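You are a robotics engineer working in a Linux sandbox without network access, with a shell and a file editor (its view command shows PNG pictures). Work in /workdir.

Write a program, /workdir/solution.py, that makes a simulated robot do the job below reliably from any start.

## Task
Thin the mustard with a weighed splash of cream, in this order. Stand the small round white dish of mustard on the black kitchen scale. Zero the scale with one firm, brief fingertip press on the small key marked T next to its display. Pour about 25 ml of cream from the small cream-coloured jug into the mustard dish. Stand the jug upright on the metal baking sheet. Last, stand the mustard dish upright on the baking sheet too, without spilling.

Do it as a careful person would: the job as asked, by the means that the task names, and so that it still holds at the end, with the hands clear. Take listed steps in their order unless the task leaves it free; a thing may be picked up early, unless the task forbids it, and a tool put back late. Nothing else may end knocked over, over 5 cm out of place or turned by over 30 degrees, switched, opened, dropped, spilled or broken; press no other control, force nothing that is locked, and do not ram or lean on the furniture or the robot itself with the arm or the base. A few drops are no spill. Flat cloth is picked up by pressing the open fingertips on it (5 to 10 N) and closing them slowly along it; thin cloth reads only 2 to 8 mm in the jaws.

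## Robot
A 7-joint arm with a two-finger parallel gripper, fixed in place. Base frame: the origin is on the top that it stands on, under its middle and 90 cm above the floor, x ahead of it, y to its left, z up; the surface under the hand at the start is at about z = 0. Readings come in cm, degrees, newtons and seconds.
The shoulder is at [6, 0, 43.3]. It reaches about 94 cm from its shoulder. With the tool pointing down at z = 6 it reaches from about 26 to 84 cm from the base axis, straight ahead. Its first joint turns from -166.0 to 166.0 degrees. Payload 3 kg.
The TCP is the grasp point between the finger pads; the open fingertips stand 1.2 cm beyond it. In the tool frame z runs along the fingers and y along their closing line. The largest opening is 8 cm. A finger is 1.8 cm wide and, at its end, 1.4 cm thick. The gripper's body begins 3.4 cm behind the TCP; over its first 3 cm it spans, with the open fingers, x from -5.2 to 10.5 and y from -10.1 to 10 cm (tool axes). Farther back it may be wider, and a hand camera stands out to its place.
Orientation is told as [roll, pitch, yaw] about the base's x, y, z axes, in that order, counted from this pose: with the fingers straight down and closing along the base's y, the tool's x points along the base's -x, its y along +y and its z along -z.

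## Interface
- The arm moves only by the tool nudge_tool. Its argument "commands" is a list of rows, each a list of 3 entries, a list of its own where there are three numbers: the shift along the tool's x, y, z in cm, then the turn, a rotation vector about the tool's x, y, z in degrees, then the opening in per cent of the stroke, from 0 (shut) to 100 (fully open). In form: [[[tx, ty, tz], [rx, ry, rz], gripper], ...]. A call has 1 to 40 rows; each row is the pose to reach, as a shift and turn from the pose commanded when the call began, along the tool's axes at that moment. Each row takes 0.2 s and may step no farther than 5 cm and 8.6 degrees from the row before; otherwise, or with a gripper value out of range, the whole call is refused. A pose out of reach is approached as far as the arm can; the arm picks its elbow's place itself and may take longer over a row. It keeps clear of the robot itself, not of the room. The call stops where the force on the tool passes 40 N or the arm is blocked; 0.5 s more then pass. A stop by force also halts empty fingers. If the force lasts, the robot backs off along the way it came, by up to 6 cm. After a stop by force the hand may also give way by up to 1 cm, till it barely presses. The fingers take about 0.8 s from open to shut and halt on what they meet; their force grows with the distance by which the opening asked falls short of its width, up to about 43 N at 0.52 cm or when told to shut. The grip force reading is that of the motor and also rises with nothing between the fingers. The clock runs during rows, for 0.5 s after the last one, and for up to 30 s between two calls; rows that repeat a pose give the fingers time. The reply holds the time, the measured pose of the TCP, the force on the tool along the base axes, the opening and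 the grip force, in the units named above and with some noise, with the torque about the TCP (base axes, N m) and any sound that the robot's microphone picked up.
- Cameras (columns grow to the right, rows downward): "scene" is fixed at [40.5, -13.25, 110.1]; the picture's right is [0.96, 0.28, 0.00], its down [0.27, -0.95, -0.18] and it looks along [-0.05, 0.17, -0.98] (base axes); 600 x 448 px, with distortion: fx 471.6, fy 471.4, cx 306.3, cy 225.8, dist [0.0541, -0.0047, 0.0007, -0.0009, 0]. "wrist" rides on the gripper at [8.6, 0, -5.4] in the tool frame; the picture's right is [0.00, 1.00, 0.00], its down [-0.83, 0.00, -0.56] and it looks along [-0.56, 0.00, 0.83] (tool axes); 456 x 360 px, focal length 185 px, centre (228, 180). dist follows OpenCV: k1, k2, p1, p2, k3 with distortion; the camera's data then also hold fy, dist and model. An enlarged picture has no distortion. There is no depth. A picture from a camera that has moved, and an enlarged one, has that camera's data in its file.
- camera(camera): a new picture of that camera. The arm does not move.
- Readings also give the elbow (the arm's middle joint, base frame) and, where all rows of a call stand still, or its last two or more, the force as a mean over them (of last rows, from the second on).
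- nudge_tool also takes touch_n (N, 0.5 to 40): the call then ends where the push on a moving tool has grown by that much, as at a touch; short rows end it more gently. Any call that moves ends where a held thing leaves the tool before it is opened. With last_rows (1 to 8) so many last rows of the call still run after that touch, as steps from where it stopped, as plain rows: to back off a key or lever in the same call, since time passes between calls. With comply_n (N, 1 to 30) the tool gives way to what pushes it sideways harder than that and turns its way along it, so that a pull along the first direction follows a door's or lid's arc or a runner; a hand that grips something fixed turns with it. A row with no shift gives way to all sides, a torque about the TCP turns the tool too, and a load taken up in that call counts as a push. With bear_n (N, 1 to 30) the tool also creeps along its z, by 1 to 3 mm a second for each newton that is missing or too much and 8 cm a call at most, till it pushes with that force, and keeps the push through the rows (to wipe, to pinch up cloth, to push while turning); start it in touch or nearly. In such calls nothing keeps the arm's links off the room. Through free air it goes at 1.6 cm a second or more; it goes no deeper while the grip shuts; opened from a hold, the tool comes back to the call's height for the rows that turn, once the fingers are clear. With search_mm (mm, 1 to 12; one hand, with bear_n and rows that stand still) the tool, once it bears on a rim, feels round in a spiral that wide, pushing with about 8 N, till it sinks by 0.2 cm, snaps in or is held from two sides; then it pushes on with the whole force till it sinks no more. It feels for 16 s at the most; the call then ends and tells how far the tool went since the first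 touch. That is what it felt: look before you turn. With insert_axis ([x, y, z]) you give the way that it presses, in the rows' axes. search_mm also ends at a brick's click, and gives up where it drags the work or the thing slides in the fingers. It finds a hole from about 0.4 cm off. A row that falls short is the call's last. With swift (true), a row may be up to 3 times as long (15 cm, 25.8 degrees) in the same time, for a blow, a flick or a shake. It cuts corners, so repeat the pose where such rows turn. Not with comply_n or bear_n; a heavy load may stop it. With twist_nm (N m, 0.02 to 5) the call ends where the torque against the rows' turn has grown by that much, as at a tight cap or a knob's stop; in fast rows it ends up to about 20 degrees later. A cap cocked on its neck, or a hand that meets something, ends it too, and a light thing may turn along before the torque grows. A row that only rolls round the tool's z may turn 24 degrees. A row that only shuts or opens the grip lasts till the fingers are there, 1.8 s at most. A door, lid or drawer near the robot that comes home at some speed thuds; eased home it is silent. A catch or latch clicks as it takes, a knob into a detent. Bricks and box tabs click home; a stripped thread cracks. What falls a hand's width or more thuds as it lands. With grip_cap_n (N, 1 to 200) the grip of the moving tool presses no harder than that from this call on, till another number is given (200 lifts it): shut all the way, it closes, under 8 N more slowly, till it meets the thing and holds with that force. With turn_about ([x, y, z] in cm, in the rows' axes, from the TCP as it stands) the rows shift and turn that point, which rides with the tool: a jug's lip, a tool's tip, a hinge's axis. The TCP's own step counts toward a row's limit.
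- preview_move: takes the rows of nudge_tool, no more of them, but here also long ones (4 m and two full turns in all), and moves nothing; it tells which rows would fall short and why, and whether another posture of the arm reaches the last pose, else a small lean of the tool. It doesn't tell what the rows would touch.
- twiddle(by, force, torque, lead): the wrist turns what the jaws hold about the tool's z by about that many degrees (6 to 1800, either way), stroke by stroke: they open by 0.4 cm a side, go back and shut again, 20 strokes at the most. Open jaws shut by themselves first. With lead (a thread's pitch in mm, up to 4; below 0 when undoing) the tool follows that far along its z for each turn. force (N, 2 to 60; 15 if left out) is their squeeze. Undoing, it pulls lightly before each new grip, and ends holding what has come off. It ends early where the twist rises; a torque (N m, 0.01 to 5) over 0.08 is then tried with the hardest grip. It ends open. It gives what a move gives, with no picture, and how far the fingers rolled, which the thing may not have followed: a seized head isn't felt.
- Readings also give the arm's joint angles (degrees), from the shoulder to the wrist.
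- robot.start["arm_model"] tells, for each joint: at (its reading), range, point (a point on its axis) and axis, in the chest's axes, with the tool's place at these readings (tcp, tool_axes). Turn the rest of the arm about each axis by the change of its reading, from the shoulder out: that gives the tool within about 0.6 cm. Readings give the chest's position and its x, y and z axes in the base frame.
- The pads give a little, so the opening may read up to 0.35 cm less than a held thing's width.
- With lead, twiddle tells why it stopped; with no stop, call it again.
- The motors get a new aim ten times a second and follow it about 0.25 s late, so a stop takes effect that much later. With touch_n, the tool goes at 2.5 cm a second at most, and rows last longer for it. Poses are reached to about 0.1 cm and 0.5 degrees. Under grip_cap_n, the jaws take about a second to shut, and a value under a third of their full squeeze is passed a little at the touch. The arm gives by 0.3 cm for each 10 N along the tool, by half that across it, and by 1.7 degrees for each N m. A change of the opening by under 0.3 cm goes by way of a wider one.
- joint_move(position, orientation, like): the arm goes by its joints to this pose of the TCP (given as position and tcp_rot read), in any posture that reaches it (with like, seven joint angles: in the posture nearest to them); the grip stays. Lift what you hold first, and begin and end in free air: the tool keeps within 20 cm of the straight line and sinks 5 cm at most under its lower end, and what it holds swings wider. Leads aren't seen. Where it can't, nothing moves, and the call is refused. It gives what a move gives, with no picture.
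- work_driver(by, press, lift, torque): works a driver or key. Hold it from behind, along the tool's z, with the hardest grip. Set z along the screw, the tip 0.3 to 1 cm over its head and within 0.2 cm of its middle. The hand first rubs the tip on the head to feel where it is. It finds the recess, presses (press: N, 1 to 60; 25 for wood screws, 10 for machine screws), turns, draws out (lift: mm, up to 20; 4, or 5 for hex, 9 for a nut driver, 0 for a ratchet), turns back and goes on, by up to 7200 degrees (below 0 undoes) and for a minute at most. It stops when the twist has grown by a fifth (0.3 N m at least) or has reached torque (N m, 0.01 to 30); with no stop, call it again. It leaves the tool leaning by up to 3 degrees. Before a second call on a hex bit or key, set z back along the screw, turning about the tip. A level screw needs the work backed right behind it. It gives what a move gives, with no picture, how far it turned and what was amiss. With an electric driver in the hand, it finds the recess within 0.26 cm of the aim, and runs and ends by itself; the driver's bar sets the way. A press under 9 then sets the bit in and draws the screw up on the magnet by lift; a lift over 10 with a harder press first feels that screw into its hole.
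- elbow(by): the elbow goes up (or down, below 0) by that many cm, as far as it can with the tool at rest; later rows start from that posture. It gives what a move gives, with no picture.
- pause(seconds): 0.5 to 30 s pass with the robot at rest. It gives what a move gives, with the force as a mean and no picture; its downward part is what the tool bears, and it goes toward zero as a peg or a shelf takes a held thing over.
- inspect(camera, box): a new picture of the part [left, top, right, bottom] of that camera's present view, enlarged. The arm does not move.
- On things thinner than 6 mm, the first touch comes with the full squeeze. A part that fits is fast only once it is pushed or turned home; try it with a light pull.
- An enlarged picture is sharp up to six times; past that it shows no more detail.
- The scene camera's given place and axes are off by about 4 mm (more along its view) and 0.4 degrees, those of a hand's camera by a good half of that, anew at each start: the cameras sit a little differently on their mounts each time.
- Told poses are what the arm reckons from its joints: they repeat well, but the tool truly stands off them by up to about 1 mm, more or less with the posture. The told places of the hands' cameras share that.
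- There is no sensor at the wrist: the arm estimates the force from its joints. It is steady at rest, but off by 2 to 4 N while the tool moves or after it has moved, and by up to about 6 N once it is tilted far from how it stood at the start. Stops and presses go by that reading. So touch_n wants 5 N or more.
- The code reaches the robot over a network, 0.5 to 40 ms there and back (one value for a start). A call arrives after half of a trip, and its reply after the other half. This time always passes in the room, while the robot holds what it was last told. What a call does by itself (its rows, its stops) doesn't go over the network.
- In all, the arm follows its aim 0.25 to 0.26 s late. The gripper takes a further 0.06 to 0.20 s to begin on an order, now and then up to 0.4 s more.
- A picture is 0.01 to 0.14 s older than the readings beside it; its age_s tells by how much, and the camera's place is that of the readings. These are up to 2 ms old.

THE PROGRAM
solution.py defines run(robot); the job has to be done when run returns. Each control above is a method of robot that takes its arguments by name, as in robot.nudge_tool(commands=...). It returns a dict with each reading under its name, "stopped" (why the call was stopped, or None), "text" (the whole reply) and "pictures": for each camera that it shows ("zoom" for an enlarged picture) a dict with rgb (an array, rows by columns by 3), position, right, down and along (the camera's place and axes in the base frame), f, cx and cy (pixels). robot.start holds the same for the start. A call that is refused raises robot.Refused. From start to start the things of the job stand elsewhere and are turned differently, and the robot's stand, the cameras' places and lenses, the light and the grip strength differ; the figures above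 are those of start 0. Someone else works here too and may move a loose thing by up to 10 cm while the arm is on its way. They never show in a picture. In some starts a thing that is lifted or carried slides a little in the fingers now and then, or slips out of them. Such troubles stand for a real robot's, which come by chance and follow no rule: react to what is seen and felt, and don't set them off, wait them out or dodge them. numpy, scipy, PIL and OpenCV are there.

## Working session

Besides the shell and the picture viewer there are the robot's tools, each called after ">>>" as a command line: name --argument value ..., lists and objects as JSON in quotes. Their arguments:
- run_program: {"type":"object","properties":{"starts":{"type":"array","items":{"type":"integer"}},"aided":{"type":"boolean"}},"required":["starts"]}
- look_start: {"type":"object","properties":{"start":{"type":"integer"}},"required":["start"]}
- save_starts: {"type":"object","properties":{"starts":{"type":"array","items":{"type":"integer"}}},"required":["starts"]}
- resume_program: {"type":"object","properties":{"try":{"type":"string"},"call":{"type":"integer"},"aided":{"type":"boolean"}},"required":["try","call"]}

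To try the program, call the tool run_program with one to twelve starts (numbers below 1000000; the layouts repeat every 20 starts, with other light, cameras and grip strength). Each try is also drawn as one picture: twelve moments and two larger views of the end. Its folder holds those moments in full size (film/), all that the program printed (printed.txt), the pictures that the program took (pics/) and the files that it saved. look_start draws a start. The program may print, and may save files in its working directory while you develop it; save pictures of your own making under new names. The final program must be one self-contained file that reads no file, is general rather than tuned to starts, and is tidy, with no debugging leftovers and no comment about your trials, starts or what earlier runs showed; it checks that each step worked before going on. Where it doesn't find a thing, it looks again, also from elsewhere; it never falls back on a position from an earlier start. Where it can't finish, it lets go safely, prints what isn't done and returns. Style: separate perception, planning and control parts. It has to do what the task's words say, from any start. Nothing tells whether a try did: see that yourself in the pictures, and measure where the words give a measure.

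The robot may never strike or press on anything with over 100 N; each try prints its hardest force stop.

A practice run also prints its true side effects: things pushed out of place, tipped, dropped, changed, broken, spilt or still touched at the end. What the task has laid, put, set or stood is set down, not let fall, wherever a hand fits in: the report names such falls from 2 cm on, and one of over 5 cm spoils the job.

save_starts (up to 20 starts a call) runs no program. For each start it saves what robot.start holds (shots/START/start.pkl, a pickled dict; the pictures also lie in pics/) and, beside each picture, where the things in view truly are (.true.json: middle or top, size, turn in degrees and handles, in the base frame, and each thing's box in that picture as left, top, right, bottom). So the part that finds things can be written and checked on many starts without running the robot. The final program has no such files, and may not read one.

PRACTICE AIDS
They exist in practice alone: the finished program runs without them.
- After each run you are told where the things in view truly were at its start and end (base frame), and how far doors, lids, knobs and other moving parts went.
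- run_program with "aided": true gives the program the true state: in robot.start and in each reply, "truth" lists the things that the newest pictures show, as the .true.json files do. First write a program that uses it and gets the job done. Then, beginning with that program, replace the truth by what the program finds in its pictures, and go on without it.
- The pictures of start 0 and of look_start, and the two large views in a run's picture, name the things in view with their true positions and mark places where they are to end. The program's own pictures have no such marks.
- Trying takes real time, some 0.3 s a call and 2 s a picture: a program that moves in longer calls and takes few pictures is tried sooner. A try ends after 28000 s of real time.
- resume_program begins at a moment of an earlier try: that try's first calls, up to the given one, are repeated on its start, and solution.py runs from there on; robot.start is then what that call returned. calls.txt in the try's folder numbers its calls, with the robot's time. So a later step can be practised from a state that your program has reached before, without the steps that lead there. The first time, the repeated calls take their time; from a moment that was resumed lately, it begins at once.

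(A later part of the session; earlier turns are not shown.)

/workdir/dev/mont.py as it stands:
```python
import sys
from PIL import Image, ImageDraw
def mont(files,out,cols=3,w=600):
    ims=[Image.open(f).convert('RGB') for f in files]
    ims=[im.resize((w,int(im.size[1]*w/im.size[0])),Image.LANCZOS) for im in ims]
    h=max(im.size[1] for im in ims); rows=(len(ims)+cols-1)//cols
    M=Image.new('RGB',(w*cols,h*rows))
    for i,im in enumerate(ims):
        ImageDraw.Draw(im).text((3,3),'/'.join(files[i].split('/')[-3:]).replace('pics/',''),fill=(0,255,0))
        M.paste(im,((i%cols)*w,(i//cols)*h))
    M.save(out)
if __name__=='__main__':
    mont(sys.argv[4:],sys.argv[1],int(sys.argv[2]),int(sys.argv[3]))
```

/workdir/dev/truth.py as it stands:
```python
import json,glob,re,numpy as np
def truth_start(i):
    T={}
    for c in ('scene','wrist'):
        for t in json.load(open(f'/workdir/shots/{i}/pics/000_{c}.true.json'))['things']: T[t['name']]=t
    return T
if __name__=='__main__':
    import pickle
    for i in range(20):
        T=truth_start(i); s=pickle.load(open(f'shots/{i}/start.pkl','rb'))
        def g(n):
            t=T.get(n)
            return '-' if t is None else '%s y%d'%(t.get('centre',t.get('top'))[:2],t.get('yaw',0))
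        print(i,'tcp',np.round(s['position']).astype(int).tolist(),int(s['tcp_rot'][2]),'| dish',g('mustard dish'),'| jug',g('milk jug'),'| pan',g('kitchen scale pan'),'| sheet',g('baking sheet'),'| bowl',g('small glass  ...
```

```bash
cd /workdir && cat dev/p2_perception.py
```

```text
# ---------------------------------------------------------------------------------------------------------------------
# Perception. Things are found by laying their outlines over the edges in a picture of the wrist camera.
# ---------------------------------------------------------------------------------------------------------------------

def edge_field(rgb):
    """For each pixel, how clear an edge is (0 to about 1) and twice the angle of its normal, as two channels."""
    shade = cv2.GaussianBlur(np.log(rgb + 25.0), (0, 0), 0.7)
    slope = (cv2.Sobel(shade, -1, 1, 0) + 1j * cv2.Sobel(shade, -1, 0, 1)) / 8
    square = (slope ** 2).mean(2)
    strength = np.abs(square).astype(np.float32)
    field = square / (0.5 * strength + cv2.GaussianBlur(strength, (0, 0), 2.0) + 0.018 ** 2)
    return np.dstack([field.real, field.imag]).astype(np.float32)


def edge_along(run):
    """What edge_field holds on a clear edge that runs along these vectors."""
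    x, y = run[..., 0], run[..., 1]
    return np.stack([y * y - x * x, -2 * x * y], -1) / np.maximum(x * x + y * y, 1e-12)[..., None]


class View:
    """A picture with its camera. Hulls (convex clouds of points) that stand in the way are masked out."""

    def __init__(self, picture, eye_shift=0.0, hulls=()):
        self.rgb = np.asarray(picture["rgb"], np.float32)
        self.eye = np.asarray(picture["position"], float) + eye_shift
        self.axes = np.array([picture["right"], picture["down"], picture["along"]], float)
        self.f, self.centre = picture["f"], np.array([picture["cx"], picture["cy"]])
        clear = np.ones(self.rgb.shape[:2], np.float32)
        for hull in hulls:
            cv2.fillConvexPoly(clear, cv2.convexHull(np.round(self.pixels(hull)).astype(np.int32)), 0.0)
        self.clear = cv2.erode(clear, np.ones((5, 5), np.uint8), borderValue=0)
        self.fields = {}

    def pixels(self, points):
        seen = (np.asarray(points) - self.eye) @ self.axes.T
        return seen[..., :2] / np.maximum(seen[..., 2:], 0.05) * self.f + self.centre

    def sample(self, image, points):
        """The image's values at a row or a grid of points; zero outside the picture."""
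        values = cv2.remap(image, np.atleast_3d(self.pixels(points).T).T.astype(np.float32), None, cv2.INTER_LINEAR)
        return values.reshape(np.shape(points)[:-1] + image.shape[2:])

    def field(self, blur):
        if not self.fields:
            self.fields[0] = edge_field(self.rgb) * self.clear[..., None]
        if blur not in self.fields:
            self.fields[blur] = cv2.GaussianBlur(self.fields[0], (0, 0), blur)
        return self.fields[blur]

    def traced(self, shape, pose, count=160):
        """Strokes spread evenly over what the picture shows of an outline, their length in pixels, and their share of it."""
        pairs = shape.outline(pose.own(self.eye))
        seen = self.sample(self.clear, pose(pairs.mean(1))) > 0.5
        run = np.cumsum(seen * np.linalg.norm(np.diff(self.pixels(pose(pairs)), axis=1)[:, 0], axis=1))
        lengths = np.linalg.norm(pairs[:, 1] - pairs[:, 0], axis=1)
        return pairs[np.searchsorted(run, (np.arange(count) + 0.5) / count * run[-1])], run[-1], lengths @ seen / lengths.sum()

    def agreement(self, pairs, blur=0):
        """For sets of strokes (sets x strokes x 2 x 3): how well each set lies on edges that run its way."""
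        ends = self.pixels(pairs)
        field = cv2.remap(self.field(blur), ends.mean(-2).astype(np.float32), None, cv2.INTER_LINEAR)
        return (field * edge_along(ends[..., 1, :] - ends[..., 0, :])).sum(-1).mean(-1)


@dataclass
class Match:
    pose: Pose
    score: float
    share: float


def fit(view, shape, start, spread, about=np.zeros(3), rounds=9, crowd=300):
    """Move an outline onto the picture's edges by drawing ever narrower crowds of poses round the best ones.

    spread: how far off start may be, as a shift along its x, y, z and a yaw and a pitch about its point about.
    """
    random = np.random.default_rng(0)
    spread = np.asarray(spread, float)

    def moved(steps):
        axes = turned(start.yaw + steps[..., 3], start.pitch + steps[..., 4])
        return start(about + steps[..., :3]) - axes @ about, axes

    def pose_at(step):
        return Pose(moved(step)[0], start.yaw + step[3], start.pitch + step[4])

    middle, scatter = np.zeros(5), np.eye(5)
    for _ in range(rounds):
        pairs = view.traced(shape, pose_at(middle * spread))[0]
        draws = random.multivariate_normal(middle, scatter, crowd)
        origins, axes = moved(draws * spread)
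        placed = (pairs.reshape(-1, 3) @ axes.transpose(0, 2, 1) + origins[:, None]).reshape(crowd, -1, 2, 3)
        wander = np.median(view.pixels(placed[:, ::8, 0]).std(0).max(-1))
        blur = max(b for b in (0, 1, 2, 4) if b <= wander / 2)
        best = draws[np.argsort(-view.agreement(placed, blur))[:crowd // 15]]
        middle, scatter = best.mean(0), 1.3 * np.cov(best.T) + 0.06 * scatter
    pose = pose_at(middle * spread)
    pairs, _, share = view.traced(shape, pose)
    return Match(pose, float(view.agreement(pose(pairs)[None])[0]), share)


def rough_poses(view, shape, around, reach, count):
    """The likeliest poses of a thing's rim within reach of a point on what it stands on."""
    cell = 0.25 if len(shape.yaws) == 1 else 0.4
    half = int(span(shape.rim).max() / cell) + 1
    ticks = np.arange(-int(reach / cell) - half, int(reach / cell) + half + 1) * cell
    ground = around + np.dstack([*np.meshgrid(ticks, ticks), np.zeros((len(ticks),) * 2)])
    level = ground + shape.rim[..., 2].mean() * UP
    clear = cv2.erode(view.sample(view.clear, level), np.ones((3, 3), np.uint8))
    field = cv2.GaussianBlur(edge_field(view.sample(view.rgb, level)) * clear[..., None], (0, 0), 0.8)
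    scores = []
    for yaw in shape.yaws:
        pairs = Pose(np.zeros(3), yaw)(shape.rim)
        column, row = np.round(pairs.mean(1)[:, :2] / cell).astype(int).T + half
        kernel = np.zeros((2 * half + 1, 2 * half + 1, 2), np.float32)
        np.add.at(kernel, (row, column), edge_along(pairs[:, 1] - pairs[:, 0]))
        scores.append(sum(cv2.filter2D(field[..., k], -1, kernel[..., k], borderType=cv2.BORDER_CONSTANT) for k in (0, 1)))
    score, yaw = np.max(scores, 0), np.take(shape.yaws, np.argmax(scores, 0))
    peaks = (score == cv2.dilate(score, np.ones((9, 9), np.uint8))) & (score > 0) & (span(ground - around) < reach)
    order = np.argsort(-score[peaks])[:count]
    return [Pose(p, float(y)) for p, y in zip(ground[peaks][order], yaw[peaks][order])]


def best_turn(view, shape, place):
    """The yaw at which a round thing's handle and spout account for the most edges."""
    def gain(pose):
        pairs, length, _ = view.traced(shape, pose)
        return (view.agreement(pose(pairs)[None], 1)[0] - 0.15) * length

    return max((Pose(place, turn) for turn in shape.turns), key=gain)


def holds_mustard(view, pose):
    """Whether a dish at this pose has a whitish rim and something yellower inside."""
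    def blueness(points):
        colours = view.sample(view.rgb, pose(points))[view.sample(view.clear, pose(points)) > 0.5] + 1.0
        return colours[:, 2] / colours[:, 1] if len(colours) else np.zeros(1)

    rim = np.median(blueness(ring(3.85, 2.85)))
    inside = np.percentile(blueness(np.vstack([ring(radius, 1.0) for radius in (0.8, 1.8, 2.8)])), 15)
    return rim > 0.62 and inside < 0.87 * rim


def locate(view, shape, around, reach):
    """The best match of a thing standing upright within reach of a point on its support, or None."""
    found = []
    for pose in rough_poses(view, shape, around, reach, 4):
        match = fit(view, shape, pose, (0.3, 0.3, 0.0, shape.yaw_doubt, 0.0), rounds=6, crowd=120)
        if len(shape.turns) > 1 and match.score > 0.3:
            pose = best_turn(view, shape, match.pose.p)
            match = fit(view, shape, pose, (0.2, 0.2, 0.0, shape.yaw_doubt, 0.0), rounds=6, crowd=120)
        if match.score > shape.least_score and match.share > 0.55 and (shape is not DISH or holds_mustard(view, match.pose)):
            found.append(match)
    return max(found, key=lambda match: match.score, default=None)


def camera_offset(picture, tool, opening):
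    """How far the camera sits off its told place, in the tool's frame, from where the picture shows the fingers."""
    match = fit(View(picture), Hand(opening), tool, (0.3, 0.3, 0.3, 0.0, 0.0))
    return -tool.own(match.pose.p), match.score


def held_pose(view, shape, expected, tcp):
    """Where a thing hangs in the fingers. It may have slid, and swung about their closing line."""
    pivot = expected.own(tcp)
    found = []
    for swing in (0.0, 7.0, 14.0, 22.0, -7.0):
        axes = turned(expected.yaw, expected.pitch + swing)
        start = Pose(tcp - axes @ pivot, expected.yaw, expected.pitch + swing)
        found.append(fit(view, shape, start, (0.3, 0.08, 0.35, 0.5, 3.5), pivot, rounds=7, crowd=200))
    return max(found, key=lambda match: match.score - 0.002 * abs(match.pose.pitch - expected.pitch))


def bare_table(view, ground):
    """For a grid of points on the table's level: which are in view, and which show the wood of the table."""
    red, green, blue = np.moveaxis(view.sample(cv2.GaussianBlur(view.rgb, (0, 0), 0.8), ground) + 1.0, -1, 0)
    seen = view.sample(view.clear, ground) > 0.99
    return seen, seen & (red > 35) & (blue < 0.56 * red) & (green > 0.5 * red) & (green < 0.9 * red)


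FONT = """
..+####+.. ...+##+... ..+####+.. ..+####+.. .....###+. .########. ..+####+.. +########+ ..+####+.. ..+####+.. ...........
.+######+. .+####+... .+######+. .#######+. ....+###+. .#####+++. .+######+. +########+ .###++###. .+######+. ...........
.###..+##. .##+##+... +##+..+##. +##+..+##. ...+####+. .##+...... .##+..+#+. ......+##. .##+..+##+ .##+..+##. ....++.....
.##+...##+ .+..##+... .++...+##. .++...+##. ...##+##+. .##+...... +##....... .....+##+. .##+..+##+ +##....##+ ..+####+##+
.##+...##+ ....##+... ......+##. ......###. ..+#+.##+. .##+++++.. +##.+++... .....##+.. .##+..+##. +##....##+ ..###++###+
+##+...##+ ....##+... .....+##+. ...+###+.. ..##..##+. .#######+. +#######+. ....+##... ..######.. .##+..+##+ .+##+..+##+
+##+...##+ ....##+... ....+##+.. ...+###+.. .##+..##+. .##+++###+ +###++###. ....##+... .+######+. .###++###+ .+##....##+
+##+...##+ ....##+... ...+##+... ....++###. +#+...##+. ......+##+ +##+..+##+ ...+##.... .##+..+##+ ..####+##+ .+##....##+
.##+...##+ ....##+... ..###+.... ......+##+ ####+####+ .......##+ +##....##+ ...###.... +##....##+ ...++..##+ .+##....##+
.##+..+##. ....##+... .+##+..... +##....##+ ########## +++....##+ +##+..+##+ ...##+.... +##....##+ ......+##. .+##....##+
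.+##+.###. ...+##+... +###+++++. +##+++###+ ......##+. +##+..+##. .###++###. ..+##+.... +##+..+##+ .##+..##+. .+##+..+##+
..######+. +########+ +########+ .+######+. ......##+. .+######+. .+######+. ..+##..... .+######+. .+######.. ..+####+##+
...+##+... .+++++++++ ++++++++++ ..+###++.. ......+++. ..++##++.. ...+##++.. ..+#+..... ..++##++.. ..++##+... ...++++.##+
.......... .......... .......... .......... .......... .......... .......... .......... .......... .......... ........##+
.......... .......... .......... .......... .......... .......... .......... .......... .......... .......... ..##+..+##.
.......... .......... .......... .......... .......... .......... .......... .......... .......... .......... ..+######+.
.......... .......... .......... .......... .......... .......... .......... .......... .......... .......... ....++++...
"""


def glyph(index):
    rows = [line.split()[index] for line in FONT.strip().splitlines()]
    levels = np.array([[".+#".index(mark) for mark in row] for row in rows], np.float32)
    return cv2.GaussianBlur(cv2.resize(np.pad(levels, ((1, 0), (0, 0))), None, fx=2, fy=2), (0, 0), 0.7)


def number_in(grey):
    """The number in a straightened picture of the display, in which a digit is 20 pixels wide; None if unclear."""
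    grey = cv2.GaussianBlur(grey, (0, 0), 0.8) + 1.0
    ink = np.pad(1.0 - grey / cv2.morphologyEx(grey, cv2.MORPH_CLOSE, np.ones((11, 11))), 6)
    _, clearness, _, (column, row) = cv2.minMaxLoc(cv2.matchTemplate(ink, glyph(10), cv2.TM_CCOEFF_NORMED))
    # The text is centred, so the place of the unit tells how many digits there are and whether a minus leads them.
    off, count, sign = min((abs(48 + 10 * n + 6 * (s < 0) - column), n, s) for n, s in product((1, 2, 3), (1, -1)))
    if clearness < 0.6 or off > 2 or row < 1:
        return None
    number = 0
    for left in column - 10 - 20 * np.arange(count, 0, -1):
        cell = ink[row - 1:row + 37, left - 2:left + 23]
        fits = np.array([cv2.matchTemplate(cell, glyph(digit), cv2.TM_CCOEFF_NORMED).max() for digit in range(10)])
        second, first = np.sort(fits)[-2:]
        if first < 0.72 or 1 - second < 1.3 * (1 - first):
            return None
        number = 10 * number + int(fits.argmax())
    return sign * number


def read_display(view, scale):
    """The grams that the scale shows in an enlarged picture, or None."""
    match = fit(view, SCALE.display, scale, (0.3, 0.3, 0.1, 1.0, 0.0), SCALE.display.middle, rounds=7, crowd=120)
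    y, x = np.meshgrid((48.5 - np.arange(98)) * 0.0585, (19.5 - np.arange(40)) * 0.0585)
    return number_in(view.sample(view.rgb, match.pose(SCALE.display.middle + np.dstack([x, y, 0 * x]))).mean(2))
```

```bash
cd /workdir && cat dev/aided1.py dev/dv.py dev/kin.py
```

```text
import numpy as np, pickle, time
from scipy.spatial.transform import Rotation as Rot
R0=np.diag([-1.,1,-1])
def rot_of(rpy): return Rot.from_euler('xyz',rpy,degrees=True).as_matrix()@R0
def rpy_of(R): return Rot.from_matrix(R@R0).as_euler('xyz',degrees=True)
def Rz(a): return Rot.from_euler('z',a,degrees=True).as_matrix()
def Ry(a): return Rot.from_euler('y',a,degrees=True).as_matrix()
def tool(yaw,pitch=0): return Rz(yaw)@Ry(pitch)@R0
CAMP=np.array([8.6,0,-5.4])
class Arm:
    def __init__(s,robot):
        s.r=robot; s.last=robot.start; s.grip=100 if robot.start['gripper_width']>7.8 else 0; s.truth={}
        s.take(robot.start)
    def take(s,o):
        if 'position' in o:
            s.last=o; s.p=np.array(o['position'],float); s.R=rot_of(o['tcp_rot'])
        for t in o.get('truth',[]) or []: s.truth[t['name']]=t
        return o
    def rows(s,poses,grip=None):
        g=s.grip if grip is None else grip
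        return [[(s.R.T@(p-s.p)).tolist(),Rot.from_matrix(s.R.T@R).as_rotvec(degrees=True).tolist(),g] for p,R in poses]
    def move(s,p,R=None,step=4.0,turn=7.5,grip=None,hold=0,**kw):
        R=s.R if R is None else R; p=np.array(p,float)
        if grip is not None: s.grip=grip
        rv=Rot.from_matrix(s.R.T@R).as_rotvec()
        n=int(max(1,np.ceil(np.linalg.norm(p-s.p)/step),np.ceil(np.degrees(np.linalg.norm(rv))/turn)))
        poses=[(s.p+(p-s.p)*k/n,s.R@Rot.from_rotvec(rv*k/n).as_matrix()) for k in range(1,n+1)]+[(p,R)]*hold
        for i in range(0,len(poses),40):
            o=s.take(s.r.nudge_tool(commands=s.rows(poses[i:i+40]),**kw))
            if o['stopped']: print('STOP',o['stopped']); break
        return o
    def setgrip(s,g,**kw):
        s.grip=g
        return s.take(s.r.nudge_tool(commands=[[[0,0,0],[0,0,0],g]],**kw))
    def look_from(s,target,yaw,pitch,dist,**kw):
        R=tool(yaw,pitch); a=R@np.array([-0.56,0,0.83]); c=np.array(target)-a*dist
        return s.move(c-R@CAMP,R,**kw)
    def zoom(s,cam,pt,half):
        o=s.take(s.r.camera(camera=cam)); P=o['pictures'][cam]
        d=np.array(pt)-P['position']; z=d@P['along']; u=P['cx']+P['f']*(d@P['right'])/z; v=P['cy']+P['f']*(d@P['down'])/z; h=P['f']*half/z
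        H,W=P['rgb'].shape[:2]
        o=s.take(s.r.inspect(camera=cam,box=[int(max(0,u-h)),int(max(0,v-h)),int(min(W,u+h)),int(min(H,v+h))]))
        return o
def brief(o): return {k:o.get(k) for k in ['time','position','tcp_rot','contact_force','ft_torque','gripper_width','grip_force','joint angles','stopped']}
def uv(a): return np.array([np.cos(np.radians(a)),np.sin(np.radians(a)),0])
def az(p): return np.degrees(np.arctan2(p[1],p[0]-6))
def unwrap(yaw,p): return (yaw-az(p)+135)%360-135+az(p)
UP=np.array([0,0,1.]); FL=np.array([1,1,0.])
def run(robot):
    LOG=open('log.txt','w')
    a=Arm(robot); T=a.truth; st={'yaw':0.,'pitch':0.,'held':None}
    prev={}
    def log(tag):
        o=a.last; s=''
        for n in ('mustard dish','milk jug','baking sheet','kitchen scale pan'):
            if n in T:
                c=np.array(T[n].get('centre',T[n].get('top')))
                if n==st['held']: s+=' inhand %s tilt %s yawrel %.0f'%(np.round(a.R.T@(c-a.p),1),T[n]['tilt'],(T[n]['yaw']-st['yaw'])%360)
                elif n in prev and np.linalg.norm((c-prev[n])[:2])>0.5: s+=' MOVED %s %s -> %s'%(n,prev[n],c)
                prev[n]=c
        LOG.flush(); print('%5.1f'%o['time'],tag,np.round(a.p,1),'w',o['gripper_width'],'g',o['grip_force'],'q',np.round(o['joint angles']).astype(int).tolist(),s,(o['stopped'] or '')[:90],o.get('heard',''),file=LOG,flush=True)
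    def go(tag,p,yaw=None,pitch=0,v=20,w=35,off=np.zeros(3),grip=None,**kw):
        yaw=st['yaw'] if yaw is None else yaw
        if grip is not None: a.grip=grip
        p0=a.p+a.R@off; y0,t0=st['yaw'],st['pitch']
        n=int(np.ceil(1.5*max(np.linalg.norm(p-p0)/v,abs(yaw-y0)/w,abs(pitch-t0)/w,0.2)/0.2*1.1))
        poses=[]
        for k in range(1,n+1):
            s=k/n; s=s*s*(3-2*s); R=tool(y0+(yaw-y0)*s,t0+(pitch-t0)*s); poses.append((p0+(p-p0)*s-R@off,R))
        poses.append(poses[-1])
        for i in range(0,len(poses),40):
            o=a.take(robot.nudge_tool(commands=a.rows(poses[i:i+40]),**kw)); st['yaw'],st['pitch']=yaw,pitch; log(tag)
        return o
    def look(c='wrist'): a.take(robot.camera(camera=c))
    def dishpos(): return np.array(T['mustard dish']['centre'])*FL
    def jugpos(): J=T['milk jug']; return np.array(J['centre'])*FL-2*uv(J['yaw']),J['yaw']
    go('up',np.array([40,15,42.]),20,30); look(); look('scene')
    pan=np.array(T['kitchen scale pan']['top']); ax=T['kitchen scale pan']['yaw']+90; key=np.array(T['kitchen scale tare button']['centre']); disp=pan-10.4*uv(ax)
    def pick_dish(z0,yaw,side):
        for k in range(3):
            d=dishpos(); go('dish above',d+side*4*uv(yaw+90)+(z0+12)*UP,yaw,grip=30); look()
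            if np.linalg.norm(dishpos()-d)>0.4: continue
            go('dish down',d+side*4*uv(yaw+90)+(z0+2.9)*UP,v=10); 
            if np.linalg.norm(dishpos()-d)<0.4: break
            go('up',a.p+9*UP)
        a.setgrip(0); st['held']='mustard dish'; log('shut'); look()
    def put(tag,p,off,opening):
        go(tag,p+0.6*UP,off=off,v=6); go(tag+' touch',p-0.5*UP,off=off,v=2,touch_n=6); a.setgrip(opening); log('open'); st['held']=None; go('up',a.p+10*UP,v=12); look()
    jug,hy=jugpos(); d=dishpos(); best=None
    for yaw in np.arange(-60,61,15)+az(d):
        for side in (1,-1):
            l=tool(yaw).T@(jug-d-side*4*uv(yaw+90)); c=min(np.hypot(max(0,abs(l[0]-2.65)-7.85),max(0,abs(l[1])-10)),10)-0.02*abs(yaw-az(d))
            if best is None or c>best[0]: best=(c,yaw,side)
    _,yaw,side=best; pick_dish(0,yaw,side); off=np.array([0,-side*4,2.9])
    go('lift',dishpos()+4*UP,off=off,v=6); go('carry',pan+2*uv(ax)+2.2*UP,ax,off=off,v=12); look(); put('put',pan+2*uv(ax),off,30)
    go('key',key+8*UP,ax,grip=0); go('key',key+2.2*UP,v=10); z=a.p[2]
    a.take(robot.nudge_tool(commands=a.rows([(key*FL+UP*(z-0.3*k),tool(ax)) for k in range(1,7)]+[(key*FL+UP*(z-0.5),tool(ax)),(key*FL+UP*(z+1),tool(ax))]),touch_n=6,last_rows=2)); log('press')
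    go('up',key+20*UP,grip=50)
    for k in range(3):
        jug,hy=jugpos(); p=jug+5.9*uv(hy); yaw=unwrap(hy-180,p); go('jug above',p+17*UP,yaw); look()
        if np.linalg.norm(jugpos()[0]-jug)>0.4: continue
        go('jug down',p+8.5*UP,v=10)
        if np.linalg.norm(jugpos()[0]-jug)<0.4: break
        go('up',a.p+9*UP)
    a.setgrip(0); st['held']='milk jug'; log('shut'); look()
    base=np.array([-5.9,0,8.5]); lip=np.array([-9.7,0,-1.4])
    go('lift',jug+4*UP,off=base,v=6); look()
    dd=ax+58; d=dishpos()
    go('carry',pan*FL-12*uv(ax)+6*UP,dd,off=base,v=12,w=30); go('carry',d-13*uv(dd)+5*UP,dd,off=base,v=12,w=30); look()
    go('tilt',d-0.5*uv(dd)+11.5*UP,dd,35,off=lip,v=6,w=15)
    go('tilt',d-0.5*uv(dd)+9*UP,dd,52,off=lip,v=6,w=10); 
    for th in np.arange(62,67.1,1.0):
        go('pour %.1f'%th,d-0.5*uv(dd)+8*UP,dd,th,off=lip,v=6,w=10); a.take(robot.pause(seconds=1)); a.zoom('wrist',disp,4.5)
    look('scene')
    go('back',d-0.5*uv(dd)+11.5*UP,dd,35,off=lip,v=6,w=20); go('back',d-13*uv(dd)+5*UP,dd,0,off=base,v=6,w=20); look()
    S=T['baking sheet']; sc=np.array(S.get('top',S.get('centre')))*FL+0.4*UP; e=uv(S['yaw']); e=e if e@uv(ax)>0 else -e
    go('carry',sc-9*e+4*UP,ax,off=base,v=12); look(); put('put',sc-9*e,base,50)
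    go('up',a.p+6*UP)
    pick_dish(1.8,ax,-1); off=np.array([0,4,2.9])
    go('lift',dishpos()+4*UP,off=off,v=6); go('carry',sc+10*e+3.6*UP,ax+60,off=off,v=12); look(); put('put',sc+10*e,off,30)
import sys,json,glob,re,time,numpy as np,cv2
from PIL import Image
sys.path.insert(0,'/workdir/dev')
from vis import load
from truth import truth_start
for f in sorted(glob.glob('/workdir/dev/p[0-9]_*.py')): exec(compile(open(f).read(),f,'exec'))
def true_poses(i):
    T=truth_start(i%20); o={}
    d=T['mustard dish']; o['dish']=Pose(np.array(d['centre'])*FLAT,0.)
    j=T['milk jug']; o['jug']=Pose(np.array(j['centre'])*FLAT-1.87*heading(j['yaw']),j['yaw']-180.)
    s=T['kitchen scale pan']; o['scale']=Pose(np.array(s.get('top',s.get('centre')))*FLAT-1.8*heading(s['yaw']+90.),s['yaw']+90.)
    s=T['baking sheet']; o['sheet']=Pose(np.array(s.get('top',s.get('centre')))*FLAT,float(s['yaw']))
    return o
def draw(im,v,pairs,s,col=(0,255,0)):
    for a,b in (v.pixels(pairs)+0.5)*s-0.5:
        m=(a+b)/2; a=m+(a-m)*0.6; b=m+(b-m)*0.6
        if np.abs(m).max()<1e4: cv2.line(im,tuple(np.round(a*16).astype(int).tolist()),tuple(np.round(b*16).astype(int).tolist()),col,1,cv2.LINE_AA,4)
def show(v,items,s=2,crop=True,size=None,mask=False,pad=15):
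    rgb=v.rgb*(0.6+0.4*v.clear[...,None]) if mask else v.rgb
    if crop:
        P=np.vstack([v.pixels(pose(sh.outline(pose.own(v.eye)))).reshape(-1,2) for sh,pose in items]); lo=np.maximum(P.min(0)-pad,0); hi=np.minimum(P.max(0)+pad,v.rgb.shape[1::-1])
        if size: s=size/max(hi-lo)
    im=cv2.resize(np.clip(rgb,0,255).astype(np.uint8),None,fx=s,fy=s,interpolation=cv2.INTER_CUBIC)
    for sh,pose in items: draw(im,v,pose(sh.outline(pose.own(v.eye))),s)
    if crop: lo=(lo*s).astype(int); hi=(hi*s).astype(int); im=im[lo[1]:hi[1],lo[0]:hi[0]]
    return im
def tile(ims,cols,out='/tmp/m.png',labels=None):
    h=max(i.shape[0] for i in ims); w=max(i.shape[1] for i in ims); M=np.zeros((h*((len(ims)+cols-1)//cols),w*cols,3),np.uint8)
    for k,i in enumerate(ims):
        y,x=k//cols*h,k%cols*w; M[y:y+i.shape[0],x:x+i.shape[1]]=i if i.ndim==3 else i[...,None]
        if labels: cv2.putText(M,str(labels[k]),(x+3,y+14),0,0.5,(0,255,255),1,cv2.LINE_AA)
    Image.fromarray(M).save(out)
def corrected(pic,e):
    p=dict(pic); A=np.array([pic['right'],pic['down'],pic['along']]); p['position']=pic['position']+np.array(e[:3])@A
    B=Rotation.from_rotvec(e[3:6],degrees=True).as_matrix().T@A; p['right'],p['down'],p['along']=B; return p
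def tool_of(pic):
    "tool origin and axes (columns) from a wrist picture's camera"
    r,d,a=pic['right'],pic['down'],pic['along']; s,c=np.sin(np.radians(34.25)),np.cos(np.radians(34.25))
    x=-c*d-s*a; z=-s*d+c*a; R=np.stack([x,r,z],1); return pic['position']-R@np.array([8.57,0,-5.46]),R
def tool_pose(pic):
    p,R=tool_of(pic); x=-R[:,0]; y=R[:,1]; yaw=np.degrees(np.arctan2(-y[0],y[1])); return Pose(p,yaw,np.degrees(np.arctan2(-x[2],x@heading(yaw))))
def wview(f,off,w,extra=()):
    pic=load(f); t=tool_pose(pic); return View(pic,t.axes@off,[t(h) for h in Hand(w).hulls]+list(extra)),t
RUNS={int(d.split('start')[1]):d for d in glob.glob('/workdir/runs/008_start*')}
def run_events(d):
    "for each wrist picture of a logged run: (file, last log line before it)"
    calls={int(l.split()[0]):float(l.split()[1]) for l in open(d+'/calls.txt') if l[0].isdigit()}
    lines=[l for l in open(d+'/log.txt')]; out=[]; 
    cams=[(n,t) for n,t in calls.items() if [l for l in open(d+'/calls.txt') if l.startswith('%d '%n)][0].split()[3] in('camera','inspect')]
    fs=sorted(glob.glob(d+'/pics/*.json')); fs=[f for f in fs if '/000_' not in f]
    assert len(fs)==len(cams),(len(fs),len(cams))
    for f,(n,t) in zip(fs,cams):
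        l=[l for l in lines if float(l[:5])<=t+0.06][-1]; out.append((f[:-5],l))
    return out
import numpy as np, pickle
from scipy.spatial.transform import Rotation as Rot
from scipy.optimize import least_squares
s=pickle.load(open('/workdir/shots/0/start.pkl','rb')); M=s['arm_model']; CH=np.array(s['chest position'])
AT=np.array(M['at']); PT=np.array(M['point']); AX=np.array(M['axis']); RG=np.array(M['range'])
def fk(q):
    R=np.eye(3); t=np.zeros(3); pts=[]; axs=[]
    for i in range(7):
        p=R@PT[i]+t; a=R@AX[i]; pts.append(p); axs.append(a)
        Q=Rot.from_rotvec(a/np.linalg.norm(a)*np.radians(q[i]-AT[i])).as_matrix(); R=Q@R; t=Q@(t-p)+p
    return R@np.array(M['tcp'])+t+CH, R@np.array(M['tool_axes']).T, np.array(pts)+CH
def ik(p,R,q0,w=0.01,free7=False):
    def res(q):
        a,b,_=fk(q); return np.r_[a-p,Rot.from_matrix(b@R.T).as_rotvec(degrees=True)*0.5,w*(q-q0)*np.array([1,1,1,1,1,1,0.1])]
    lo,hi=RG[:,0].copy(),RG[:,1].copy()
    if free7: lo[6],hi[6]=-999,999
    r=least_squares(res,np.clip(q0,lo+1,hi-1),bounds=(lo,hi)); return r.x,np.linalg.norm(r.fun[:6])
if __name__=='__main__':
    import sys; sys.path.insert(0,'/workdir/dev')
    from lib0 import tool
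    print(fk([0,0,0,90,0,90,0])[0])
    for z in (3,8,11,13.5,17,22,28,35):
        out=[]
        for r in (22,24,25.4,27,29,32,36):
            best=None
            for sw in (0,30,60):
                q,e=ik(np.array([6+r,0,z]),tool(0),np.array([sw,20,-sw,160,0,10,0.]),w=0.002,free7=True)
                if best is None or e<best[1]-0.03: best=(q,e)
            out.append('%4.1f %s'%(best[1],np.round(best[0][[0,1,2,3,4,5,6]]).astype(int).tolist()))
        print('z',z); print('   '+'\n   '.join('r%s %s'%(r,o) for r,o in zip((22,24,25.4,27,29,32,36),out)))
```

```bash
cd /workdir && cat dev/truth.py dev/vis.py dev/t_close.py dev/t_hand.py; cat shots/0/pics/*scene.true.json | head -c 3500; echo; cat runs/008_start6/log.txt | cut -c1-200
```

```text
import json,glob,re,numpy as np
def truth_start(i):
    T={}
    for c in ('scene','wrist'):
        for t in json.load(open(f'/workdir/shots/{i}/pics/000_{c}.true.json'))['things']: T[t['name']]=t
    return T
if __name__=='__main__':
    import pickle
    for i in range(20):
        T=truth_start(i); s=pickle.load(open(f'shots/{i}/start.pkl','rb'))
        def g(n):
            t=T.get(n)
            return '-' if t is None else '%s y%d'%(t.get('centre',t.get('top'))[:2],t.get('yaw',0))
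        print(i,'tcp',np.round(s['position']).astype(int).tolist(),int(s['tcp_rot'][2]),'| dish',g('mustard dish'),'| jug',g('milk jug'),'| pan',g('kitchen scale pan'),'| sheet',g('baking sheet'),'| bowl',g('small glass bowl'))
import json, numpy as np, cv2
from PIL import Image
def load(path):
    path=path.replace('.png','').replace('.json','')
    d=json.load(open(path+'.json')); d={k:(np.array(v) if isinstance(v,list) else v) for k,v in d.items()}
    d['rgb']=np.array(Image.open(path+'.png').convert('RGB')); return d
def proj(P,X):
    d=np.asarray(X,float)-P['position']; z=d@P['along']; x=d@P['right']/z; y=d@P['down']/z
    if P.get('dist') is not None:
        k1,k2,p1,p2,k3=P['dist']; r=x*x+y*y; g=1+k1*r+k2*r*r+k3*r**3
        x,y=x*g+2*p1*x*y+p2*(r+2*x*x), y*g+p1*(r+2*y*y)+2*p2*x*y
    return np.stack([P['cx']+P['f']*x,P['cy']+P.get('fy',P['f'])*y],-1)
def ortho(P,c,z,half,res,yaw=0):
    n=int(2*half/res); u=(np.arange(n)-(n-1)/2)*res; U,V=np.meshgrid(u,-u)
    cs,sn=np.cos(np.radians(yaw)),np.sin(np.radians(yaw))
    X=np.stack([c[0]+U*cs-V*sn,c[1]+U*sn+V*cs,np.full_like(U,z)],-1); uv=proj(P,X).astype(np.float32)
    return cv2.remap(P['rgb'],uv[...,0],uv[...,1],cv2.INTER_CUBIC)
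def grid(im,half,res,step=1):
    im=im.copy(); n=im.shape[0]; o=im.copy()
    for k in np.arange(-int(half),int(half)+.01,step):
        p=int(round((n-1)/2+k/res)); col=(255,0,0) if abs(k)<1e-6 else (0,255,255)
        cv2.line(o,(p,0),(p,n),col,1); cv2.line(o,(0,p),(n,p),col,1)
    return (im*0.6+o*0.4).astype(np.uint8)
def line(im,P,X,col=(0,255,0),s=1,closed=True):
    uv=(proj(P,X)+0.5)*s-0.5
    cv2.polylines(im,[np.round(uv*16).astype(np.int32)],closed,col,1,cv2.LINE_AA,4)
def circ(c,r,z,n=90):
    t=np.linspace(0,2*np.pi,n,endpoint=False); return np.stack([c[0]+r*np.cos(t),c[1]+r*np.sin(t),np.full(n,z)],-1)
exec(open('/workdir/dev/dv.py').read())
import pickle
OFF=pickle.load(open('/workdir/dev/off.pkl','rb'))
for i,d in sorted(RUNS.items()):
    T=true_poses(i); out=[]; seen=set()
    for f,l in run_events(d):
        tag=l[6:l.index('[')].strip(); w=float(re.search(r' w (\S+)',l)[1])
        if 'wrist' in f and tag in('dish above','jug above') and tag not in seen:
            seen.add(tag); n=tag.split()[0]; sh={'dish':DISH,'jug':JUG}[n]
            v,t=wview(f,OFF[i],w); t0=time.time(); m=locate(v,sh,T[n].p,14) or Match(t,0,0); M=[m,m]
            out.append('%s %s %d s%.2f/%.2f'%(n,np.round(Pose(m.pose.p*0,t.yaw).own(m.pose.p-T[n].p)[:2],2),wrap(m.pose.yaw-T[n].yaw),m.score,M[1].score))
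    v,t=wview(d+'/pics/002_wrist',OFF[i],7.99)
    for n,sh in (('dish',DISH),('jug',JUG)):
        m=locate(v,sh,np.array([38.,10,0]),55) or Match(t,0,0); M=[m,m]; out.append('far %.1f %d s%.2f/%.2f'%(span(m.pose.p-T[n].p),wrap(m.pose.yaw-T[n].yaw),m.score,M[1].score))
    print(i,' | '.join(out))
exec(open('/workdir/dev/dv.py').read())
import pickle
OFF=pickle.load(open('/workdir/dev/off.pkl','rb')); ims=[];labs=[]
for i in sorted(RUNS):
    if i==6: continue
    d=RUNS[i]; prev=None; out={'jug':[],'dish':[]}
    for f,l in run_events(d):
        m=re.search(r'inhand \[([^\]]*)\] tilt (\d+)',l); tag=l[6:l.index('[')].strip(); w=float(re.search(r' w (\S+)',l)[1])
        if not m or 'wrist' not in f or w<0.3 or tag[:7] in('pour 63','pour 64','pour 65','pour 66'): continue
        v,t=wview(f,OFF[i],w); tr=np.array(m[1].split(),float); n='jug' if w>1 else 'dish'; sh=JUG if w>1 else DISH
        if tag=='shut': prev=(np.array([5.8,0,-8.45]) if w>1 else np.array([0,4*np.sign(tr[1]),-2.9]),0.)
        st=Pose(t(prev[0]),t.yaw,t.pitch+prev[1]); t0=time.time()
        M=held_pose(v,sh,st,t.p); prev=(t.own(M.pose.p),M.pose.pitch-t.pitch)
        c=t.own(M.pose(np.array([-1.87,0,5.] if w>1 else [0,0,1.55])))*[-1,1,-1]; e=np.linalg.norm(c-tr); de=abs(M.pose.pitch)-float(m[2])
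        out[n].append('%.1f/%+.0f/%.2f'%(e,de,M.score))
        if e>0.35 or abs(de)>2.2: ims.append(show(v,[(sh,M.pose)],size=330,mask=True)); labs.append(f'{i} {tag} {m[2]}')
    print(i,'J',' '.join(out['jug']),'  D',' '.join(out['dish']))
tile(ims[:14],7,labels=labs)
{"time_s": 0.0, "things": [{"name": "mustard dish", "centre": [52.8, 33.8, 1.6], "size": [8.4, 8.4, 3.1], "yaw": -176.0, "tilt": 0, "foot_top_z": [0.0, 3.1], "box": [394, 113, 431, 151]}, {"name": "kitchen scale pan", "top": [54.8, 17.0, 1.8], "size": [14.6, 14.0], "yaw": -90.0}, {"name": "kitchen scale tare button", "centre": [44.4, 11.5, 1.9], "handles": [[44.4, 11.5, 2.1]], "moves": "slides", "axis": [0.0, 0.0, -1.0], "now": -0.0, "shut_open": [0.0, 0.2], "box": [350, 207, 357, 214]}, {"name": "milk jug", "centre": [21.8, 22.1, 5.0], "size": [11.5, 7.5, 10.0], "yaw": 151.0, "tilt": 0, "foot_top_z": [0.0, 10.0], "handles": [[17.1, 24.6, 6.4]], "box": [254, 118, 295, 162]}, {"name": "baking sheet", "top": [48.5, -9.5, 0.4], "size": [35.5, 23.5], "yaw": 0.0}, {"name": "small glass bowl", "centre": [31.4, 55.8, 2.3], "size": [9.0, 9.0, 4.6], "yaw": -90.0, "tilt": 0, "foot_top_z": [0.0, 4.6], "box": [332, 5, 369, 44]}, {"name": "spoon", "centre": [24.5, 11.5, 0.9], "size": [18.9, 3.9, 1.8], "yaw": 6.0, "tilt": 0, "foot_top_z": [0.0, 1.8], "handles": [[21.9, 11.2, 0.8]], "box": [234, 181, 312, 201]}, {"name": "teaspoon", "centre": [22.5, 7.0, 0.7], "size": [14.0, 2.9, 1.4], "yaw": -2.0, "tilt": 0, "foot_top_z": [0.0, 1.4], "handles": [[20.6, 7.1, 0.7]], "box": [232, 195, 287, 216]}]}
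  4.3 up [40. 15. 42.] w 7.99 g 0.1 q [-5, -12, 26, 130, 5, 91, -2]   
  8.5 dish above [56.8 -4.7 12. ] w 2.41 g 0.2 q [-16, 30, 8, 132, -14, 19, 14]   
 10.9 dish down [57.  -4.7  2.9] w 2.41 g 0.1 q [-12, 44, 4, 126, -16, 10, 16]   
 12.0 shut [57.  -4.7  2.9] w 0.53 g 30.9 q [-12, 44, 4, 126, -16, 10, 16]  inhand [-0.  -3.9  1.3] tilt 0 yawrel 178  
 14.0 lift [57.1 -4.7  6.9] w 0.53 g 31.0 q [-13, 38, 6, 129, -15, 14, 16]  inhand [ 0.  -3.9  1.4] tilt 0 yawrel 178  
 17.5 carry [ 55.  -25.2   6.9] w 0.53 g 31.0 q [-29, 41, 1, 122, -3, 17, 20]  inhand [-0.  -3.9  1.4] tilt 0 yawrel 178  
 18.9 put [ 55.  -25.3   5.3] w 0.53 g 30.7 q [-29, 44, 1, 120, -3, 16, 20]  inhand [ 0.  -4.   1.4] tilt 0 yawrel 178  
 20.2 put touch [ 55.1 -25.3   4.8] w 0.53 g 31.1 q [-28, 44, 1, 120, -3, 16, 20]  inhand [ 0.  -4.   1.4] tilt 0 yawrel 178 stopped in row 4: the force on the tool changed by as much as was asked; th
 21.4 open [ 55.1 -25.3   4.8] w 2.44 g 0.1 q [-29, 44, 1, 120, -2, 16, 19]  inhand [ 0.  -3.9  1.3] tilt 0 yawrel 178  
 23.5 up [ 55.1 -25.2  14.8] w 2.44 g 0.1 q [-29, 29, 1, 126, -2, 25, 19]   
 25.6 key [ 39.5 -23.4   9.9] w 0.0 g 22.1 q [-35, 26, 0, 150, -2, 4, 12]   
 27.4 key [ 39.5 -23.3   4.1] w 0.0 g 21.4 q [-35, 37, 0, 146, -2, -3, 12]   
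 29.9 press [ 39.5 -23.3   5.9] w 0.0 g 21.7 q [-35, 34, 0, 147, -2, -1, 11]   click
 32.0 up [ 39.4 -23.3  21.9] w 3.99 g 0.0 q [-35, 2, 0, 155, 0, 23, 10]   
 35.6 jug above [31.5 -1.6 19.4] w 3.99 g 0.1 q [-62, -65, 93, 174, 90, 65, 4]   
 36.8 jug down [31.4 -0.8 18.9] w 3.99 g 0.0 q [-61, -62, 93, 174, 90, 62, 18]   
 37.9 shut [31.4 -0.8 18.9] w 0.0 g 23.5 q [-61, -62, 93, 174, 90, 62, 18]  inhand [16.5 -1.3 13.9] tilt 0 yawrel 180  
 39.5 lift [31.2  0.1 18.5] w 0.0 g 23.8 q [-60, -55, 93, 174, 88, 55, 20]  inhand [15.6 -1.4 13.5] tilt 0 yawrel 180  
 45.0 carry [ 36.4 -19.5  14.6] w 0.0 g 24.6 q [-118, -68, 106, 153, 94, 63, -101]  inhand [ 3.6 35.7  9.6] tilt 0 yawrel 95  
 47.8 carry [ 33.9 -32.4  13.4] w 0.0 g 24.3 q [-143, -74, 107, 141, 93, 67, -116]  inhand [-1.8 47.7  8.4] tilt 0 yawrel 95  
 52.5 tilt [ 43.2 -30.2  16. ] w 0.0 g 24.1 q [-139, -84, 105, 118, 56, 77, -80]  inhand [ 0.2 47.6 13.5] tilt 0 yawrel 95  
 56.2 tilt [ 44.9 -29.8  15.8] w 0.0 g 24.6 q [-144, -84, 109, 106, 38, 84, -70]  inhand [-2.9 47.6 14. ] tilt 0 yawrel 95  
 58.8 pour 62.0 [ 46.2 -29.5  15.9] w 0.0 g 23.9 q [-148, -85, 112, 97, 28, 91, -64]  inhand [-4.4 47.7 14.5] tilt 0 yawrel 95  
 61.5 pour 63.0 [ 46.3 -29.5  16. ] w 0.0 g 25.1 q [-148, -85, 112, 96, 28, 92, -64]  inhand [-4.7 47.8 14.5] tilt 0 yawrel 95  
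 64.2 pour 64.0 [ 46.4 -29.4  16.1] w 0.0 g 24.5 q [-149, -86, 112, 94, 27, 93, -64]  inhand [-5.2 47.5 15. ] tilt 0 yawrel 95  
 66.9 pour 65.0 [ 46.6 -29.4  16.2] w 0.0 g 23.9 q [-149, -86, 112, 94, 26, 94, -64]  inhand [-5.8 47.6 14.9] tilt 0 yawrel 95  
 69.6 pour 66.0 [ 46.7 -29.4  16.3] w 0.0 g 24.2 q [-149, -86, 112, 93, 26, 94, -64]  inhand [-5.7 47.7 14.7] tilt 0 yawrel 95  
 72.3 pour 67.0 [ 46.8 -29.4  16.4] w 0.0 g 24.5 q [-150, -87, 112, 92, 25, 96, -63]  inhand [-5.9 47.7 14.9] tilt 0 yawrel 95  
 77.5 back [ 43.4 -30.2  16. ] w 0.0 g 24.0 q [-143, -72, 110, 119, 45, 69, -74]  inhand [ 0.2 47.6 13.8] tilt 0 yawrel 95  
 81.2 back [ 33.8 -32.4  13.4] w 0.0 g 24.6 q [-153, -52, 116, 142, 82, 46, -116]  inhand [-2.1 47.6  8.5] tilt 0 yawrel 95  
 84.8 carry [ 17.1 -30.4  13. ] w 0.0 g 24.3 q [-158, -51, 113, 158, 94, 46, -84]  inhand [26.2 37.4  7.8] tilt 0 yawrel 153  
 86.5 put [ 17.  -30.5   9.4] w 0.0 g 24.0 q [-158, -64, 118, 155, 103, 55, -86]  inhand [26.3 37.3  4.5] tilt 0 yawrel 153  
 88.2 put touch [ 17.  -30.4   8.4] w 0.0 g 24.3 q [-155, -72, 118, 154, 107, 61, -84]  inhand [26.3 37.3  3.5] tilt 0 yawrel 153  
 89.3 open [ 17.  -30.4   8.4] w 3.99 g 0.1 q [-155, -72, 118, 154, 107, 61, -84]  inhand [26.3 37.3  3.5] tilt 0 yawrel 153  
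 91.5 up [ 17.  -30.4  18.4] w 3.99 g 0.0 q [-144, -67, 97, 162, 89, 66, -79]   
 92.8 up [ 17.  -30.4  24.5] w 3.99 g 0.1 q [-138, -68, 84, 163, 77, 71, -75]   
 96.5 dish above [ 49.5 -30.9  13.8] w 2.41 g 0.1 q [-144, -75, 108, 122, 86, 67, -38]   
 98.9 dish down [ 49.5 -30.9   4.7] w 2.41 g 0.0 q [-149, -81, 118, 116, 94, 61, -40]   
100.0 shut [ 49.5 -30.9   4.7] w 0.53 g 31.3 q [-149, -81, 118, 116, 94, 61, -40]  inhand [0.  3.9 1.3] tilt 0 yawrel 178  
101.6 lift [ 49.4 -30.9   6.9] w 0.53 g 31.0 q [-147, -79, 116, 118, 92, 62, -38]  inhand [0.  4.  1.3] tilt 1 yawrel 178  
104.7 carry [ 39.7 -45.9   6.9] w 0.53 g 30.4 q [-164, -99, 105, 112, 104, 79, -94]  inhand [-0.   3.9  1.4] tilt 1 yawrel 160  
```

View /workdir/start0/pics/000_scene.png

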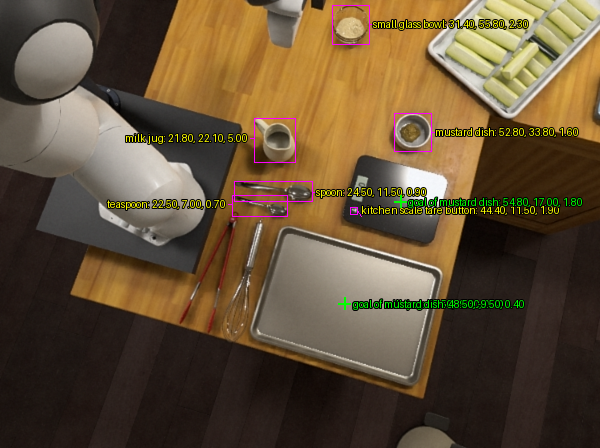

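```bash
cd /workdir && python3 dev/truth.py; python3 - <<'E'
import sys; sys.path.insert(0,'dev')
from truth import truth_start
names={}
for i in range(20):
    for n,t in truth_start(i).items(): names.setdefault(n,[]).append((i,t.get('size')))
for n,v in names.items(): print(n,len(v),v[0])
E
python3 dev/mont.py /tmp/m.png 5 400 $(for i in $(seq 0 19); do echo shots/$i/pics/000_scene.png; done)
```

```text
0 tcp [23, 39, 30] 0 | dish [52.8, 33.8] y-176 | jug [21.8, 22.1] y151 | pan [54.8, 17.0] y-90 | sheet [48.5, -9.5] y0 | bowl [31.4, 55.8] y-90
1 tcp [30, 42, 33] 0 | dish [43.3, 47.5] y-96 | jug [13.3, 33.4] y-174 | pan [54.8, 17.0] y-90 | sheet [48.5, -9.5] y0 | bowl [31.4, 55.8] y-90
2 tcp [36, 33, 33] 0 | dish [62.0, 29.8] y-147 | jug [16.3, 29.5] y-82 | pan [54.8, 12.0] y-90 | sheet [48.5, -14.5] y0 | bowl [31.4, 50.8] y-90
3 tcp [47, 31, 34] 0 | dish [44.3, 38.4] y-89 | jug [22.5, 28.1] y7 | pan [54.8, 12.0] y-90 | sheet [55.1, -15.0] y170 | bowl [31.4, 50.8] y-90
4 tcp [46, -15, 36] 0 | dish [36.5, 44.3] y72 | jug [14.6, 45.4] y125 | pan [54.8, 17.0] y-90 | sheet [48.5, -9.5] y0 | bowl -
5 tcp [48, -6, 35] 0 | dish [54.2, 35.0] y-177 | jug [40.7, 43.2] y134 | pan [54.8, 17.0] y-90 | sheet [48.5, -9.5] y0 | bowl -
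6 tcp [45, -24, 27] 0 | dish [56.3, -8.6] y167 | jug [25.0, 14.5] y108 | pan [50.8, -26.7] y-135 | sheet [27.6, -41.0] y-45 | bowl -
7 tcp [37, -28, 29] 0 | dish [60.7, -15.4] y32 | jug [52.7, 7.5] y109 | pan [50.8, -26.7] y-135 | sheet [30.1, -47.7] y-47 | bowl -
8 tcp [46, 32, 29] 0 | dish [39.4, 43.2] y44 | jug [15.9, 39.5] y106 | pan [54.8, 17.0] y-90 | sheet [51.3, -13.8] y175 | bowl [31.4, 55.8] y-90
9 tcp [47, -10, 36] 0 | dish [66.0, 37.1] y170 | jug [28.0, 31.0] y-104 | pan [54.8, 22.0] y-90 | sheet [53.2, -9.2] y-177 | bowl -
10 tcp [54, -13, 27] 0 | dish [65.8, 27.0] y-93 | jug [13.0, 30.6] y138 | pan [54.8, 12.0] y-90 | sheet [48.5, -14.5] y0 | bowl -
11 tcp [48, -8, 37] 0 | dish [55.8, 40.3] y-30 | jug [19.4, 41.0] y-100 | pan [54.8, 22.0] y-90 | sheet [48.5, -4.5] y0 | bowl -
12 tcp [20, 48, 35] 0 | dish [38.5, 40.1] y58 | jug [13.6, 40.9] y159 | pan [54.8, 17.0] y-90 | sheet [48.5, -9.5] y0 | bowl [31.4, 55.8] y-90
13 tcp [49, 0, 27] 0 | dish [64.0, -7.6] y-107 | jug [46.6, 4.1] y-132 | pan [54.3, -23.2] y-135 | sheet [31.1, -37.5] y-45 | bowl [65.2, 20.8] y-135
14 tcp [46, 5, 35] 0 | dish [22.2, 44.5] y37 | jug [7.8, 34.0] y-160 | pan [40.9, 36.6] y-45 | sheet [55.2, 13.4] y45 | bowl -
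15 tcp [53, 17, 31] 0 | dish [51.3, 35.6] y21 | jug [29.2, 27.4] y48 | pan [54.8, 17.0] y-90 | sheet [48.5, -9.5] y0 | bowl -
16 tcp [35, 34, 34] 0 | dish [58.3, 32.7] y-96 | jug [26.9, 38.7] y-118 | pan [54.8, 17.0] y-90 | sheet [48.5, -9.5] y0 | bowl [31.4, 55.8] y-90
17 tcp [41, -10, 37] 0 | dish [54.0, 8.7] y105 | jug [45.5, -2.8] y120 | pan [54.3, -23.2] y-135 | sheet [31.1, -37.5] y-45 | bowl -
18 tcp [50, 26, 30] 0 | dish [53.6, 38.3] y156 | jug [39.9, 43.1] y137 | pan [54.8, 22.0] y-90 | sheet [48.5, -4.5] y0 | bowl -
19 tcp [46, 14, 27] 0 | dish [50.0, 32.6] y84 | jug [27.8, 29.8] y34 | pan [54.8, 17.0] y-90 | sheet [48.5, -9.5] y0 | bowl -
mustard dish 20 (0, [8.4, 8.4, 3.1])
kitchen scale pan 20 (0, [14.6, 14.0])
kitchen scale tare button 20 (0, None)
milk jug 20 (0, [11.5, 7.5, 10.0])
baking sheet 20 (0, [35.5, 23.5])
small glass bowl 8 (0, [9.0, 9.0, 4.6])
spoon 14 (0, [18.9, 3.9, 1.8])
teaspoon 11 (0, [14.0, 2.9, 1.4])
kitchen scale 13 (2, [17.0, 22.0, 1.8])
zucchini stick 3 (2, [4.1, 12.5, 2.8])
whisk 9 (4, [28.9, 5.6, 5.3])
tongs 5 (4, [26.9, 4.5, 3.0])
rectangular dish 1 (12, [20.5, 14.0, 6.8])
```

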